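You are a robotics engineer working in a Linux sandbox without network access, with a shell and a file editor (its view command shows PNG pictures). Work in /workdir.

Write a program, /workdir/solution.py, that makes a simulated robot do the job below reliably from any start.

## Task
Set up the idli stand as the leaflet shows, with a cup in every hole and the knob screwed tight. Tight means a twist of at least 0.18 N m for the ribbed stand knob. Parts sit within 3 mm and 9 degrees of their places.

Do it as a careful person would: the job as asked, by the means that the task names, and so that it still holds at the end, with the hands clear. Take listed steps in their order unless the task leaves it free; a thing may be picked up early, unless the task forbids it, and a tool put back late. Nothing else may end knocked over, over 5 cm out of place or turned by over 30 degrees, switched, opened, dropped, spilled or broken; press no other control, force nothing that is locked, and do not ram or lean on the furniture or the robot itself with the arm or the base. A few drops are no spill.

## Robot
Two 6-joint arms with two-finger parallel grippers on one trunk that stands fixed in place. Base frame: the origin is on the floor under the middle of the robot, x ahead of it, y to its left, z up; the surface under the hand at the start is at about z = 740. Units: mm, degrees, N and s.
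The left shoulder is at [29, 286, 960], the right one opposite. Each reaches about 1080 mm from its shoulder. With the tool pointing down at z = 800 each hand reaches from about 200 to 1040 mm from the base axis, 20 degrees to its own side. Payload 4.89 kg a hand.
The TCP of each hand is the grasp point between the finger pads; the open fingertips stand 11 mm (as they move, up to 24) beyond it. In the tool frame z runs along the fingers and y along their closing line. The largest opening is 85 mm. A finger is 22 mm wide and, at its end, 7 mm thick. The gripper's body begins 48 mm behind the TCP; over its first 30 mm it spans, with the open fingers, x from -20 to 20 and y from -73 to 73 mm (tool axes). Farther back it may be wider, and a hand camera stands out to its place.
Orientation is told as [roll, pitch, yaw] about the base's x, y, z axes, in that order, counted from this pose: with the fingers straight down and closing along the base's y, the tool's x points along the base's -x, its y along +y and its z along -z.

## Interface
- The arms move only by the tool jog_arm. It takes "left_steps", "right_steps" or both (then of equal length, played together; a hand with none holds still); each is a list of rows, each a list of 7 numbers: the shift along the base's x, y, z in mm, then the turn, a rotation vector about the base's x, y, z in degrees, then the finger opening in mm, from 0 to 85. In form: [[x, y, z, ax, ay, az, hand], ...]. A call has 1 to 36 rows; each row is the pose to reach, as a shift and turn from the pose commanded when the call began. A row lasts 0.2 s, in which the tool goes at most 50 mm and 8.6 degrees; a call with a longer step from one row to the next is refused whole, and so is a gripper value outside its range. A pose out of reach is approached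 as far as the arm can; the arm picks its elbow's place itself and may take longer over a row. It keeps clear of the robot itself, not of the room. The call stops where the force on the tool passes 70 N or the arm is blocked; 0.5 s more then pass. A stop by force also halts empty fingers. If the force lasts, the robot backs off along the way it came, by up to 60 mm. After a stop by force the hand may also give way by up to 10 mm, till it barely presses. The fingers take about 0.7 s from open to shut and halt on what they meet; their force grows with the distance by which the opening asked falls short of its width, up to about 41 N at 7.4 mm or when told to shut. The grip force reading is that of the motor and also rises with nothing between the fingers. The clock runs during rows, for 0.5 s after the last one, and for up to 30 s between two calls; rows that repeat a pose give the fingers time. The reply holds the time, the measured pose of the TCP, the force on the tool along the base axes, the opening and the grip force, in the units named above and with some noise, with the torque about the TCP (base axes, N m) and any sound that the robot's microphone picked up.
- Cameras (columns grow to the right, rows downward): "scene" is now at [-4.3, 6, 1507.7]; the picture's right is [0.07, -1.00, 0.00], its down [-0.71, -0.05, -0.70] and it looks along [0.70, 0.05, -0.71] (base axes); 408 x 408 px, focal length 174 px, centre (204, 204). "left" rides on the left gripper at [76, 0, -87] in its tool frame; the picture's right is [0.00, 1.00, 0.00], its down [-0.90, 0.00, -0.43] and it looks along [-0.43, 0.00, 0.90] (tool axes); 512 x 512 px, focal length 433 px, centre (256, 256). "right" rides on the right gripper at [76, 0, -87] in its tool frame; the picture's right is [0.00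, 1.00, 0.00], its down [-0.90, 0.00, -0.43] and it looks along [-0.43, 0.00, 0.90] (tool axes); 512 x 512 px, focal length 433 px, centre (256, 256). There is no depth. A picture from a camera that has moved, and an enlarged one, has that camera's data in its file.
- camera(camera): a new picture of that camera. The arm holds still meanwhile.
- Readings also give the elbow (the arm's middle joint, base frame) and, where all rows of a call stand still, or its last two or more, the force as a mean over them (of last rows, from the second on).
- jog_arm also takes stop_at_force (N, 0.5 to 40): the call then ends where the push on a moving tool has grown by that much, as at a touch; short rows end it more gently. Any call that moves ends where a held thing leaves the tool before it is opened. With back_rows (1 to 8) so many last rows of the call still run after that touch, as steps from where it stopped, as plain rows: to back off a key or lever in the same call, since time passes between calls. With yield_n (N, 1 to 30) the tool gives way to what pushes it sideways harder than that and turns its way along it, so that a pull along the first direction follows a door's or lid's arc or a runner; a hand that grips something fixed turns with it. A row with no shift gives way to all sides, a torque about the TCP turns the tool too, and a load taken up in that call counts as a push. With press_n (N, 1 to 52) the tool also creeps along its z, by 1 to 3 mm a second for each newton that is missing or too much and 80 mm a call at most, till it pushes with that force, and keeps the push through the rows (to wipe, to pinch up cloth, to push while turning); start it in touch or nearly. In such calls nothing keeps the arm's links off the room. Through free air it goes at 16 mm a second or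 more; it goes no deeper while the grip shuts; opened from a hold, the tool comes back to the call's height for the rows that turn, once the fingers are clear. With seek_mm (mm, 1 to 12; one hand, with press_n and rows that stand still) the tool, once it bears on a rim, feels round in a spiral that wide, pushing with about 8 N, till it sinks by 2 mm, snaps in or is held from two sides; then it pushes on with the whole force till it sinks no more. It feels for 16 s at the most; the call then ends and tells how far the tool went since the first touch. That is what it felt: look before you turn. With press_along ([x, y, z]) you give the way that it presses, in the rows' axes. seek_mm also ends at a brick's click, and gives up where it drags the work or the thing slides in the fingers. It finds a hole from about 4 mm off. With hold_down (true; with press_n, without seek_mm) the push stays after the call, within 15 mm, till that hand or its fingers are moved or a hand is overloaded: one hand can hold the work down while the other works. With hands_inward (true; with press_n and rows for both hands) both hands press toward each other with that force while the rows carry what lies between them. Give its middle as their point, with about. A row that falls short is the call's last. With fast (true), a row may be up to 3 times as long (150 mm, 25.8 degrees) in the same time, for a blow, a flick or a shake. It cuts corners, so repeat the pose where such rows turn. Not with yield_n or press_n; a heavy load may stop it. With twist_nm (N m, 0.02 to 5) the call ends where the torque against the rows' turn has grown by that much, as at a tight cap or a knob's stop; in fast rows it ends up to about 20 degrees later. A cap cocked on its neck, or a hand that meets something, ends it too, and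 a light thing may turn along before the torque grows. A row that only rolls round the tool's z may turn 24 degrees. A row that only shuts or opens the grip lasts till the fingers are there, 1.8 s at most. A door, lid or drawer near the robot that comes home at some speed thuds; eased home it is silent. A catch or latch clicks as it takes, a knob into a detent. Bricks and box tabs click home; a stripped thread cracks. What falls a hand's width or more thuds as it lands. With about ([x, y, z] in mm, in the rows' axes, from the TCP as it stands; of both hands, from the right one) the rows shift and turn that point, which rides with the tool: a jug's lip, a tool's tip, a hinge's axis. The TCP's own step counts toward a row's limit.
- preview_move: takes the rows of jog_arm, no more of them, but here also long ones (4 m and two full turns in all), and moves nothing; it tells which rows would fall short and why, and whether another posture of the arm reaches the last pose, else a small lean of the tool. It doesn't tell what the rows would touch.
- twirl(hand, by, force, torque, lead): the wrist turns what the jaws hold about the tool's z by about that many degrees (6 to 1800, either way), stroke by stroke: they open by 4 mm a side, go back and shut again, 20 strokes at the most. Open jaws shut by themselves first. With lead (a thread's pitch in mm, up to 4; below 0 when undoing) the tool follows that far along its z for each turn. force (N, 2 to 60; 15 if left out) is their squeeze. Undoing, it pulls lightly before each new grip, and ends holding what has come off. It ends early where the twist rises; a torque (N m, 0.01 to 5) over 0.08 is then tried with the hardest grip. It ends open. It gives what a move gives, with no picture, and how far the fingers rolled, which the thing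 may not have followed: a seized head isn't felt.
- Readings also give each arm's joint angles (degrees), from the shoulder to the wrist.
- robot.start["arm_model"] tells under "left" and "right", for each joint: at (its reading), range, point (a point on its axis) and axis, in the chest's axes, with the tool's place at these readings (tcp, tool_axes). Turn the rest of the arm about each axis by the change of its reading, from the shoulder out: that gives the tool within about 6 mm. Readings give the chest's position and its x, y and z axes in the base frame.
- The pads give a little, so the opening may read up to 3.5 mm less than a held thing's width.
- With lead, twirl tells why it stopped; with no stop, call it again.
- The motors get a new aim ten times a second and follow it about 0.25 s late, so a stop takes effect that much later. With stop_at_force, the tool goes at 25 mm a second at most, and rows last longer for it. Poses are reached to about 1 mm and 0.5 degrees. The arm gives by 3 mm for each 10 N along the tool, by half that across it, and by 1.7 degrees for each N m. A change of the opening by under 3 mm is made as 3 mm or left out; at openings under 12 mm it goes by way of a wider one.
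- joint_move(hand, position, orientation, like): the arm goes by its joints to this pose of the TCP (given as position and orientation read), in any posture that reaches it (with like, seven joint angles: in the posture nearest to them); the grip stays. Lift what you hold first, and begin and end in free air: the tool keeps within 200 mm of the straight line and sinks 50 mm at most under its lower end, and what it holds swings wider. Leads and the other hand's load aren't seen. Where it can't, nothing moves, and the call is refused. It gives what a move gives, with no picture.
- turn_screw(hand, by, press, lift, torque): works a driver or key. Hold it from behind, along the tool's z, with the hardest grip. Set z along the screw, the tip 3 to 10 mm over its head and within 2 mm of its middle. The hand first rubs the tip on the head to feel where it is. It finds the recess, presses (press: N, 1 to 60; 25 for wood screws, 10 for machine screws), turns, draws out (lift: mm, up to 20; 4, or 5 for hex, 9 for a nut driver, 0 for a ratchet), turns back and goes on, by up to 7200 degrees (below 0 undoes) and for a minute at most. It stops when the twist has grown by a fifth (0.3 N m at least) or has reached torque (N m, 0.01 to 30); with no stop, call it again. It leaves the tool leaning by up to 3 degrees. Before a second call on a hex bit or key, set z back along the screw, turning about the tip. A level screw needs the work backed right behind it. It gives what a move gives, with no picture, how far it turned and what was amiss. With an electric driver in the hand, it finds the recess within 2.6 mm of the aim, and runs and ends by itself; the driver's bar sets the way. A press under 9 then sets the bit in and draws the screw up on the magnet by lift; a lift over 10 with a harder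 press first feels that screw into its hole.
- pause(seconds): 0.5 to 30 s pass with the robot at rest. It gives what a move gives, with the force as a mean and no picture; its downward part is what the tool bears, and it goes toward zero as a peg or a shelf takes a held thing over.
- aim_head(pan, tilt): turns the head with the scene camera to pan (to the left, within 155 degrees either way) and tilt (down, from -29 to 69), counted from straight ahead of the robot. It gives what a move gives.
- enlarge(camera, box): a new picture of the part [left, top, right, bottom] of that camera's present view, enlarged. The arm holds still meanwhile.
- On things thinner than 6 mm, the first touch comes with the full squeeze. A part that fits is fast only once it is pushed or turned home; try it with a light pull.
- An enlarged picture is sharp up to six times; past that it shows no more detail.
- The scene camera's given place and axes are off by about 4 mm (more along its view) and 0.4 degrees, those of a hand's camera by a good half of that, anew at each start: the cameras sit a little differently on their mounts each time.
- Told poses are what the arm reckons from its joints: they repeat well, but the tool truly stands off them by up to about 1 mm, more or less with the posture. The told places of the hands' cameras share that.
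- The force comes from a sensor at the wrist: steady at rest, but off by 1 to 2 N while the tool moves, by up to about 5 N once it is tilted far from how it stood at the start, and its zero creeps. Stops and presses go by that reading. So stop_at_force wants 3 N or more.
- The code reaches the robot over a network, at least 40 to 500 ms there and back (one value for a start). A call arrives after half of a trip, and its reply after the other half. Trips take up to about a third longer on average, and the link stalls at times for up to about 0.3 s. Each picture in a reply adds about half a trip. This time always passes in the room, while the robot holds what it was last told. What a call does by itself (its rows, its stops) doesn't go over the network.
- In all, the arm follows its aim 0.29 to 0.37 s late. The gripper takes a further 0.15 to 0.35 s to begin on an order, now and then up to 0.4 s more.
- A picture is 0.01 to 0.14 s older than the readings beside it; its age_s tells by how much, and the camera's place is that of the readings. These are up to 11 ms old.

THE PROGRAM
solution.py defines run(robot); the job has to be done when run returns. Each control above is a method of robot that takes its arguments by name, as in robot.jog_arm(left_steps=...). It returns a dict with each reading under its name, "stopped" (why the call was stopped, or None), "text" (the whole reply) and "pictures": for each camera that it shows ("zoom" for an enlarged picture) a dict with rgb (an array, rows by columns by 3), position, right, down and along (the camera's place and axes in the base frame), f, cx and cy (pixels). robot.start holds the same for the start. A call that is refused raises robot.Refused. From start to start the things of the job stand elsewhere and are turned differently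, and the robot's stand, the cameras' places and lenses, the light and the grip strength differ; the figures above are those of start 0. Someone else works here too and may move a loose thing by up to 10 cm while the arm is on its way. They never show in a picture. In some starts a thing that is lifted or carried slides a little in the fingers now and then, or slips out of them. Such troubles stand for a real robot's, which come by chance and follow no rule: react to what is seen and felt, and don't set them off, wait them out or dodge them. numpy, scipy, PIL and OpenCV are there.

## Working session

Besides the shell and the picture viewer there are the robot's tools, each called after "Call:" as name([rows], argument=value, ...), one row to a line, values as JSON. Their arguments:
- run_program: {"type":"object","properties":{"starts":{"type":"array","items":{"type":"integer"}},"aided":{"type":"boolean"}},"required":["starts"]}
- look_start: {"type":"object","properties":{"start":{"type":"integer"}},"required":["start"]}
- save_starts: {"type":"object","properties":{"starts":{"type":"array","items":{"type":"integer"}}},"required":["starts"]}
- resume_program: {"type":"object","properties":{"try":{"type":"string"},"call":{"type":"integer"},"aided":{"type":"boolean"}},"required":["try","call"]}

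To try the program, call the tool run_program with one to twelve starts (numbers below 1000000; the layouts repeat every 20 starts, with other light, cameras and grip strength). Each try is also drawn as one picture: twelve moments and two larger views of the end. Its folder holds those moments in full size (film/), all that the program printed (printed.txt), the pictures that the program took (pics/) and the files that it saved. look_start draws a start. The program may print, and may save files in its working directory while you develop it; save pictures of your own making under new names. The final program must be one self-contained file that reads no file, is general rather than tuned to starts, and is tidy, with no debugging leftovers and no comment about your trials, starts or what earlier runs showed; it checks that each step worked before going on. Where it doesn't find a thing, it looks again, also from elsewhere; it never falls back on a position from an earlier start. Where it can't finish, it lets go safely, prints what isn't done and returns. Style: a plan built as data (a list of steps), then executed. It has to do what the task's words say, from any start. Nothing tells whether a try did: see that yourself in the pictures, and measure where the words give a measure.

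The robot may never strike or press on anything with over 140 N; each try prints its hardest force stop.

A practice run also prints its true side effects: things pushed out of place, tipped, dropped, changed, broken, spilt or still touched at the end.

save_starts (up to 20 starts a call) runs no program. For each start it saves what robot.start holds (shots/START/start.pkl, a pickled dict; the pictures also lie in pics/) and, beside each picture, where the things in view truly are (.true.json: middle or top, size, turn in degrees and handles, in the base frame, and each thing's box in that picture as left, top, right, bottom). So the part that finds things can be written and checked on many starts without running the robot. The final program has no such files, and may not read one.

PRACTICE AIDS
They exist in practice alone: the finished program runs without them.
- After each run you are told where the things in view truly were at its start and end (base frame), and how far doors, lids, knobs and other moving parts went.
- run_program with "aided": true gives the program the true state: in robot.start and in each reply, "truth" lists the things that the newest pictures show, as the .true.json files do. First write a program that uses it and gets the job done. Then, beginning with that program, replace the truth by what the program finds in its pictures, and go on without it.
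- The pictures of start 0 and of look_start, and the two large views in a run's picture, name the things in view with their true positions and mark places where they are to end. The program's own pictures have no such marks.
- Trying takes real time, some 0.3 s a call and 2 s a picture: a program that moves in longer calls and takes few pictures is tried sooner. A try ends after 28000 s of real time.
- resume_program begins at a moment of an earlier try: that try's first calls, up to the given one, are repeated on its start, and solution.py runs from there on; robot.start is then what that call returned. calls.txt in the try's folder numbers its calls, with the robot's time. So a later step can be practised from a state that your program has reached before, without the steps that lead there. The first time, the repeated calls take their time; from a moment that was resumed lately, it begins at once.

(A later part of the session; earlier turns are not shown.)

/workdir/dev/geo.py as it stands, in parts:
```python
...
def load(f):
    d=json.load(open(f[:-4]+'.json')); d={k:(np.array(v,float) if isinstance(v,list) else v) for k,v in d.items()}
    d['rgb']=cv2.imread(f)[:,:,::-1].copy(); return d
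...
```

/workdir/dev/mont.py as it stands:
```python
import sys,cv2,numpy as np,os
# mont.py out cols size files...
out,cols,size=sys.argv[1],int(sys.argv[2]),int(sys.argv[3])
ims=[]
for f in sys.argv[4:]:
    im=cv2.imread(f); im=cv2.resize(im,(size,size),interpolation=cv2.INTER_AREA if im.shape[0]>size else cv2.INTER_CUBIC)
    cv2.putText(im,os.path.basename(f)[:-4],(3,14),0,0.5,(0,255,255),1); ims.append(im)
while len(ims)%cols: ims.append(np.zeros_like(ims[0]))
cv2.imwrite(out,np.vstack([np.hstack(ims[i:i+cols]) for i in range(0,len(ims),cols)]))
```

View /workdir/start0/pics/000_scene.png

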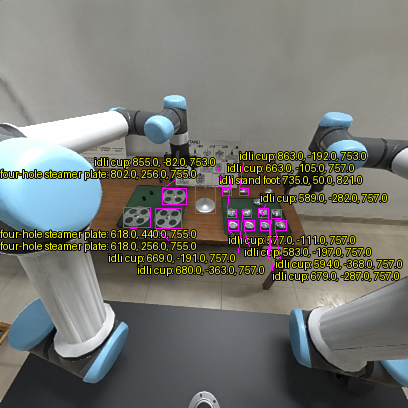

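View /workdir/view/a.jpg

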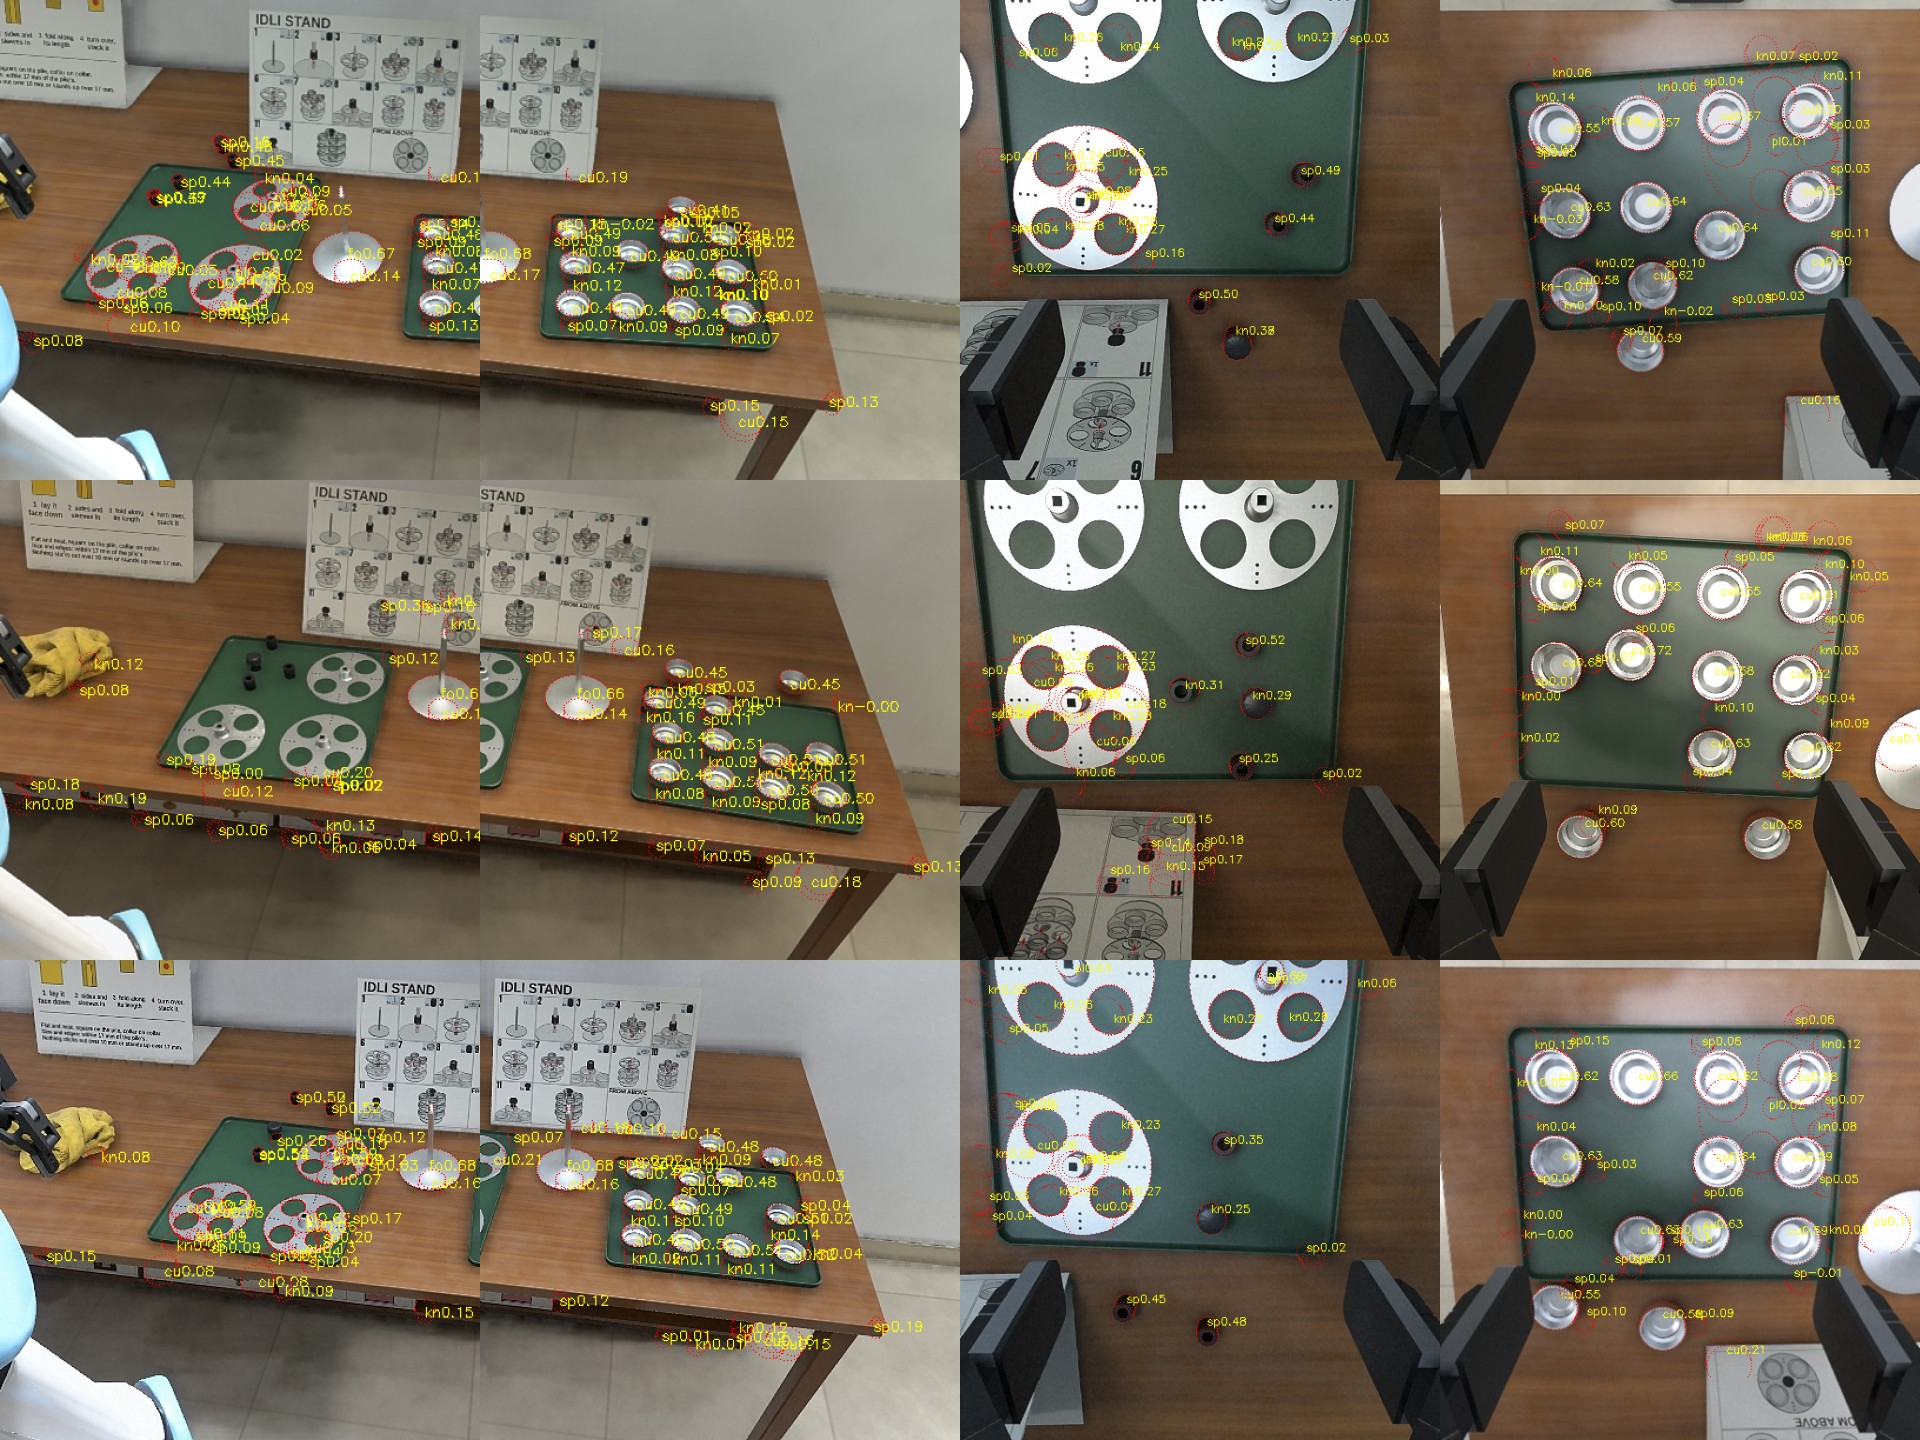

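```bash
cd /workdir; ls runs/006_start0/pics | grep png | tr '\n' ' '; python3 dev/mont.py view/b.jpg 4 480 runs/009_start{2,8,15,16}/pics/010*.png runs/009_start{2,8,15,16}/pics/011*.png; python3 - <<'E'
import pickle
s=pickle.load(open('shots/0/start.pkl','rb')); print(s.keys())
for h in ('left','right'):
    m=s['arm_model'][h]; print(h, m)
E
```

```text
000_left.png 000_right.png 000_scene.png 004_left.png 011_left.png 017_left.png 022_left.png 029_left.png 032_left.png 037_left.png 042_left.png 050_left.png 056_left.png 061_left.png 068_left.png 071_left.png 076_left.png 081_left.png 088_left.png 093_left.png 098_left.png 105_left.png 108_left.png 113_left.png 118_left.png 125_left.png dict_keys(['stopped', 'text', 'time_s', 'left_position', 'left_orientation', 'left_force', 'left_moment', 'left_width', 'left_grip_force', 'left_joint angles', 'left_elbow', 'right_position', 'right_orientation', 'right_force', 'right_moment', 'right_width', 'right_grip_force', 'right_joint angles', 'right_elbow', 'chest position', 'chest axes', 'head pan, tilt', 'pictures', 'arm_model'])
left {'at': [13.11, 18.69, 0.0, 81.44, 100.22, 89.94, 13.14], 'range': [[-170.0, 170.0], [-95.0, 112.0], [0.0, 0.0], [2.0, 164.0], [-66.0, 273.0], [-170.0, 170.0], [-175.0, 175.0]], 'point': [[60.0, 420.0, 0.0], [28.7, 285.6, 0.0], [28.7, 285.6, 0.0], [191.1, 382.3, 402.6], [566.9, 294.7, 333.6], [538.1, 171.0, 333.6], [635.6, 148.2, 233.7]], 'axis': [[0.0, 0.0, -1.0], [0.2269, 0.9739, 0.0], [0.0, 0.0, 0.0], [0.2269, 0.9739, 0.0], [-0.2269, -0.9739, 0.0], [0.9739, -0.2269, 0.0015], [-0.0012, 0.0014, 1.0]], 'slides': [False, False, False, False, False, False, False], 'tcp': [635.7, 148.0, 91.7], 'tool_axes': [[-1.0, -0.0005, -0.0012], [-0.0005, 1.0, -0.0014], [0.0012, -0.0014, -1.0]]}
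right {'at': [-6.38, -1.37, 0.0, 106.76, 105.39, 90.01, -6.39], 'range': [[-170.0, 170.0], [-95.0, 112.0], [0.0, 0.0], [2.0, 164.0], [-66.0, 273.0], [-170.0, 170.0], [-175.0, 175.0]], 'point': [[60.0, -420.0, 0.0], [75.3, -282.9, 0.0], [75.3, -282.9, 0.0], [50.7, -411.9, 424.9], [426.3, -453.9, 320.8], [440.4, -327.7, 320.8], [539.8, -338.8, 220.8]], 'axis': [[0.0, 0.0, 1.0], [0.1111, 0.9938, 0.0], [0.0, 0.0, 0.0], [0.1111, 0.9938, 0.0], [-0.1111, -0.9938, 0.0], [-0.9938, 0.1111, 0.0002], [-0.0002, -0.0001, -1.0]], 'slides': [False, False, False, False, False, False, False], 'tcp': [539.7, -338.8, 78.7], 'tool_axes': [[-1.0, -0.0001, 0.0002], [-0.0001, 1.0, -0.0001], [-0.0002, -0.0001, -1.0]]}[ WARN:0@0.011] global loadsave.cpp:275 findDecoder imread_('runs/009_start2/pics/010*.png'): can't open/read file: check file path/integrity
Traceback (most recent call last):
  File "/workdir/dev/mont.py", line 6, in <module>
    im=cv2.imread(f); im=cv2.resize(im,(size,size),interpolation=cv2.INTER_AREA if im.shape[0]>size else cv2.INTER_CUBIC)
                                                                                   ^^^^^^^^
AttributeError: 'NoneType' object has no attribute 'shape'
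```

View /workdir/view/b.jpg

```text
The path /workdir/view/b.jpg does not exist. Please provide a valid path.
```

```bash
cd /workdir; L=""; for i in 11 12; do for s in 2 8 15 16; do L="$L $(ls runs/009_start$s/pics/*.png | sed -n ${i}p)"; done; done; for n in 011 017 029 032; do L="$L runs/006_start0/pics/${n}_left.png"; done; python3 dev/mont.py view/b.jpg 4 480 $L
```

```text
(no output)
```

View /workdir/view/b.jpg

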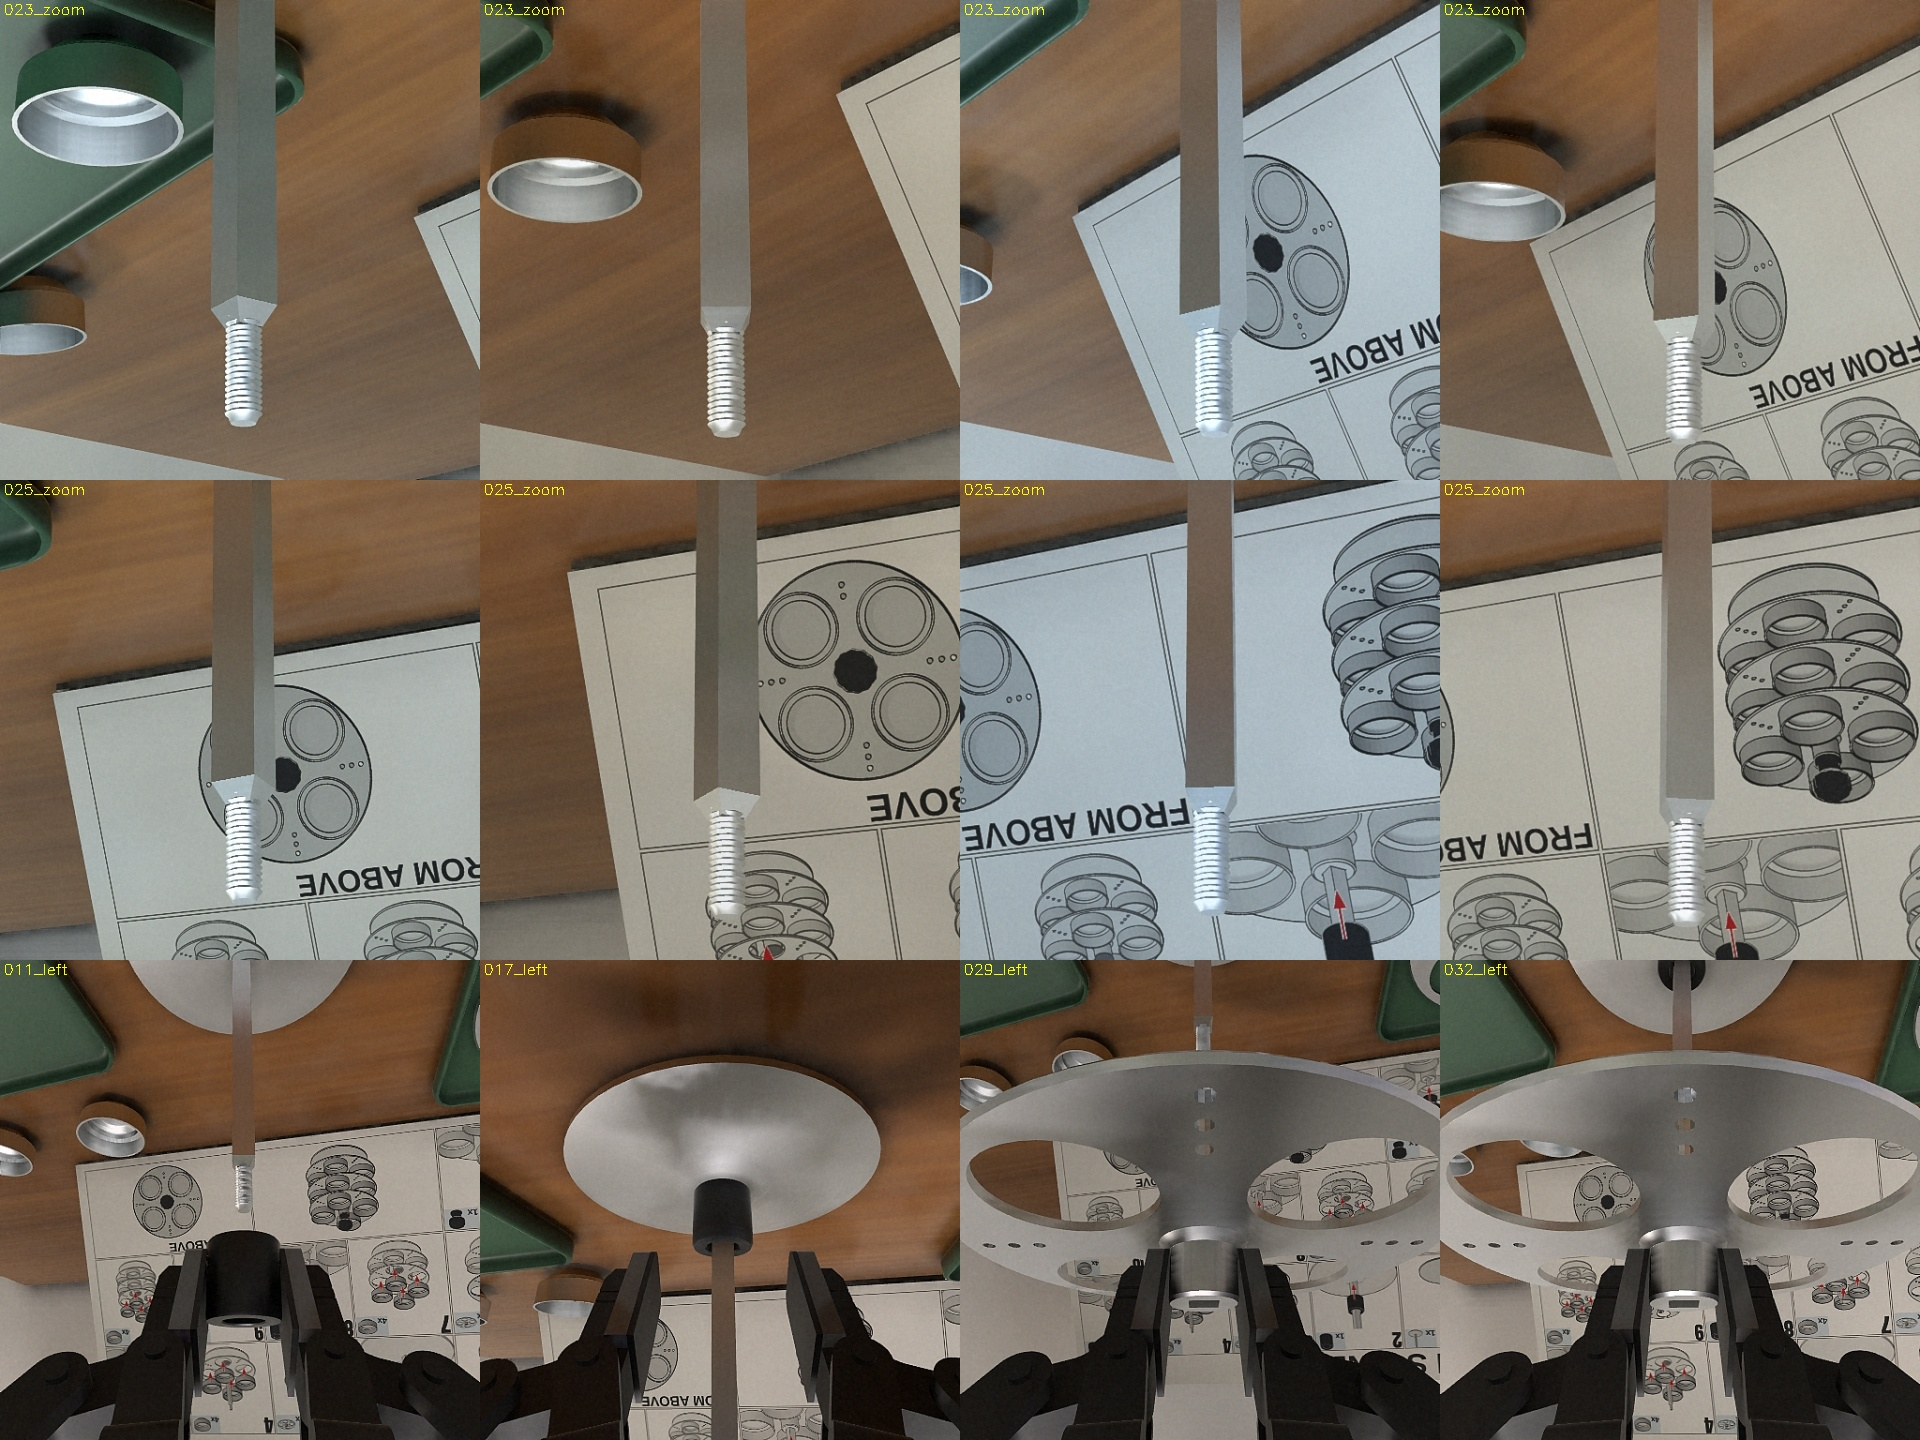

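```bash
cd /workdir; F=$(ls runs/009_start2/pics/*zoom.json); for f in $F; do cat $f | tr -d ' \n' | cut -c1-400; echo; done | head -4; python3 - <<'E'
import json,glob
names={}
for s in range(20):
    for f in glob.glob(f'shots/{s}/pics/*.true.json'):
        d=json.load(open(f)); T=d['things'] if isinstance(d,dict) else d
        for t in T: names.setdefault(t['name'],[]).append((s,t))
for k,v in names.items(): print(k,len(v),v[0][1])
print(sorted({(s,tuple(t['centre'][:2]),t['yaw']) for s,t in names['idli stand foot']}))
E
grep -h -i -E "stop|>" runs/006_start0/printed.txt | cut -c1-220 | sort | uniq -c | sort -rn | head -20; sed -n 1,14p runs/006_start0/printed.txt | cut -c1-200
```

```text
{"position":[-4.6,11.4,1508.1],"right":[0.1381,-0.9904,0.0],"down":[-0.7002,-0.0976,-0.7072],"along":[0.7004,0.0977,-0.707],"f":511.2,"cx":349.7,"cy":204.0,"age_s":0.081}

{"position":[-4.6,11.4,1508.1],"right":[0.1381,-0.9904,0.0],"down":[-0.7002,-0.0976,-0.7072],"along":[0.7004,0.0977,-0.707],"f":511.2,"cx":58.3,"cy":204.0,"age_s":0.084}

idli stand foot 60 {'name': 'idli stand foot', 'centre': [735.0, 50.0, 821.0], 'size': [124.0, 124.0, 163.0], 'yaw': -12.0, 'tilt': 0, 'foot_top_z': [740.0, 903.0], 'box': [195, 185, 215, 213]}
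black spacer 117 {'name': 'black spacer', 'centre': [810.0, 405.0, 756.0], 'size': [23.0, 23.0, 24.0], 'yaw': 90.0, 'tilt': 0, 'foot_top_z': [744.0, 768.0]}
four-hole steamer plate 180 {'name': 'four-hole steamer plate', 'centre': [618.0, 440.0, 755.0], 'size': [152.0, 152.0, 22.0], 'yaw': -90.0, 'tilt': 0, 'foot_top_z': [744.0, 766.0], 'box': [123, 207, 150, 227]}
idli cup 603 {'name': 'idli cup', 'centre': [577.0, -111.0, 757.0], 'size': [52.0, 52.0, 26.0], 'yaw': -86.0, 'tilt': 0, 'foot_top_z': [744.0, 770.0], 'box': [228, 220, 238, 230]}
[(0, (735.0, 50.0), -12.0), (1, (700.0, 60.0), 39.0), (2, (697.0, 223.0), -83.0), (3, (828.0, 52.0), -107.0), (4, (623.0, 114.0), 174.0), (5, (623.0, 102.0), -13.0), (6, (804.0, 172.0), 76.0), (7, (768.0, 55.0), -87.0), (8, (827.0, 61.0), 129.0), (9, (799.0, 70.0), -89.0), (10, (751.0, 108.0), -172.0), (11, (667.0, 200.0), -91.0), (12, (793.0, 174.0), -171.0), (13, (681.0, 169.0), -98.0), (14, (697.0, 79.0), -92.0), (15, (834.0, 95.0), 165.0), (16, (731.0, 222.0), -29.0), (17, (718.0, 58.0), -7.0), (18, (674.0, 106.0), -154.0), (19, (697.0, 105.0), 172.0)]
      2 STOP stopped in row 5 (left hand): the force on the tool changed by as much as was asked; the commanded pose now lies on the row's line, as far along as the tool got
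      2    > stopped in row 5 (left hand): the force on the tool changed by as much as was asked; the commanded pose now lies on the row's line, as far along as the tool got
      1 STOP stopped in row 17 (left hand): the force on the tool changed by as much as was asked; the commanded pose now lies on the row's line, as far along as the tool got
      1 STOP stopped in row 15 (left hand): the force on the tool changed by as much as was asked; the commanded pose now lies on the row's line, as far along as the tool got
      1 STOP stopped in row 13 (left hand): the force on the tool changed by as much as was asked; the commanded pose now lies on the row's line, as far along as the tool got
      1 STOP stopped in row 10 (left hand): the force on the tool changed by as much as was asked; the commanded pose now lies on the row's line, as far along as the tool got
      1    > stopped in row 17 (left hand): the force on the tool changed by as much as was asked; the commanded pose now lies on the row's line, as far along as the tool got
      1    > stopped in row 15 (left hand): the force on the tool changed by as much as was asked; the commanded pose now lies on the row's line, as far along as the tool got
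      1    > stopped in row 13 (left hand): the force on the tool changed by as much as was asked; the commanded pose now lies on the row's line, as far along as the tool got
      1    > stopped in row 10 (left hand): the force on the tool changed by as much as was asked; the commanded pose now lies on the row's line, as far along as the tool got
left 10.0 [802.8, 409.4, 771.2] [0.2, -37.0, -30.0] F [0.4, -0.1, 0.8] M [0.02, 0.09, -0.03] w 22.8 g 40.8
   T black spacer [734.0, 50.0, 927.0] 109.0 2 [914.0, 939.0]
STOP stopped in row 17 (left hand): the force on the tool changed by as much as was asked; the commanded pose now lies on the row's line, as far along as the tool got
   > stopped in row 17 (left hand): the force on the tool changed by as much as was asked; the commanded pose now lies on the row's line, as far along as the tool got
left 25.6 [727.2, 52.1, 779.5] [0.1, -37.1, -12.0] F [0.5, 0.0, 2.1] M [-0.04, 0.06, -0.03] w 22.8 g 41.7
   T black spacer [735.0, 51.0, 764.0] 109.0 0 [752.0, 776.0]
   T idli stand foot [735.0, 50.0, 821.0] -12.0 0 [740.0, 903.0]
left 40.7 [608.5, 255.7, 774.4] [0.2, -36.9, 0.2] F [-0.2, 0.1, 0.9] M [-0.02, 0.05, -0.07] w 20.8 g 40.8
   T four-hole steamer plate [735.0, 50.0, 923.0] -102.0 0 [911.0, 934.0]
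STOP stopped in row 15 (left hand): the force on the tool changed by as much as was asked; the commanded pose now lies on the row's line, as far along as the tool got
   > stopped in row 15 (left hand): the force on the tool changed by as much as was asked; the commanded pose now lies on the row's line, as far along as the tool got
left 57.1 [726.5, 52.1, 806.5] [0.0, -37.0, -12.0] F [0.1, 0.3, 0.8] M [-0.06, 0.01, -0.06] w 20.8 g 41.0
   T four-hole steamer plate [735.0, 50.0, 787.0] -102.0 0 [776.0, 798.0]
   T idli stand foot [735.0, 50.0, 821.0] -12.0 0 [740.0, 903.0]
```

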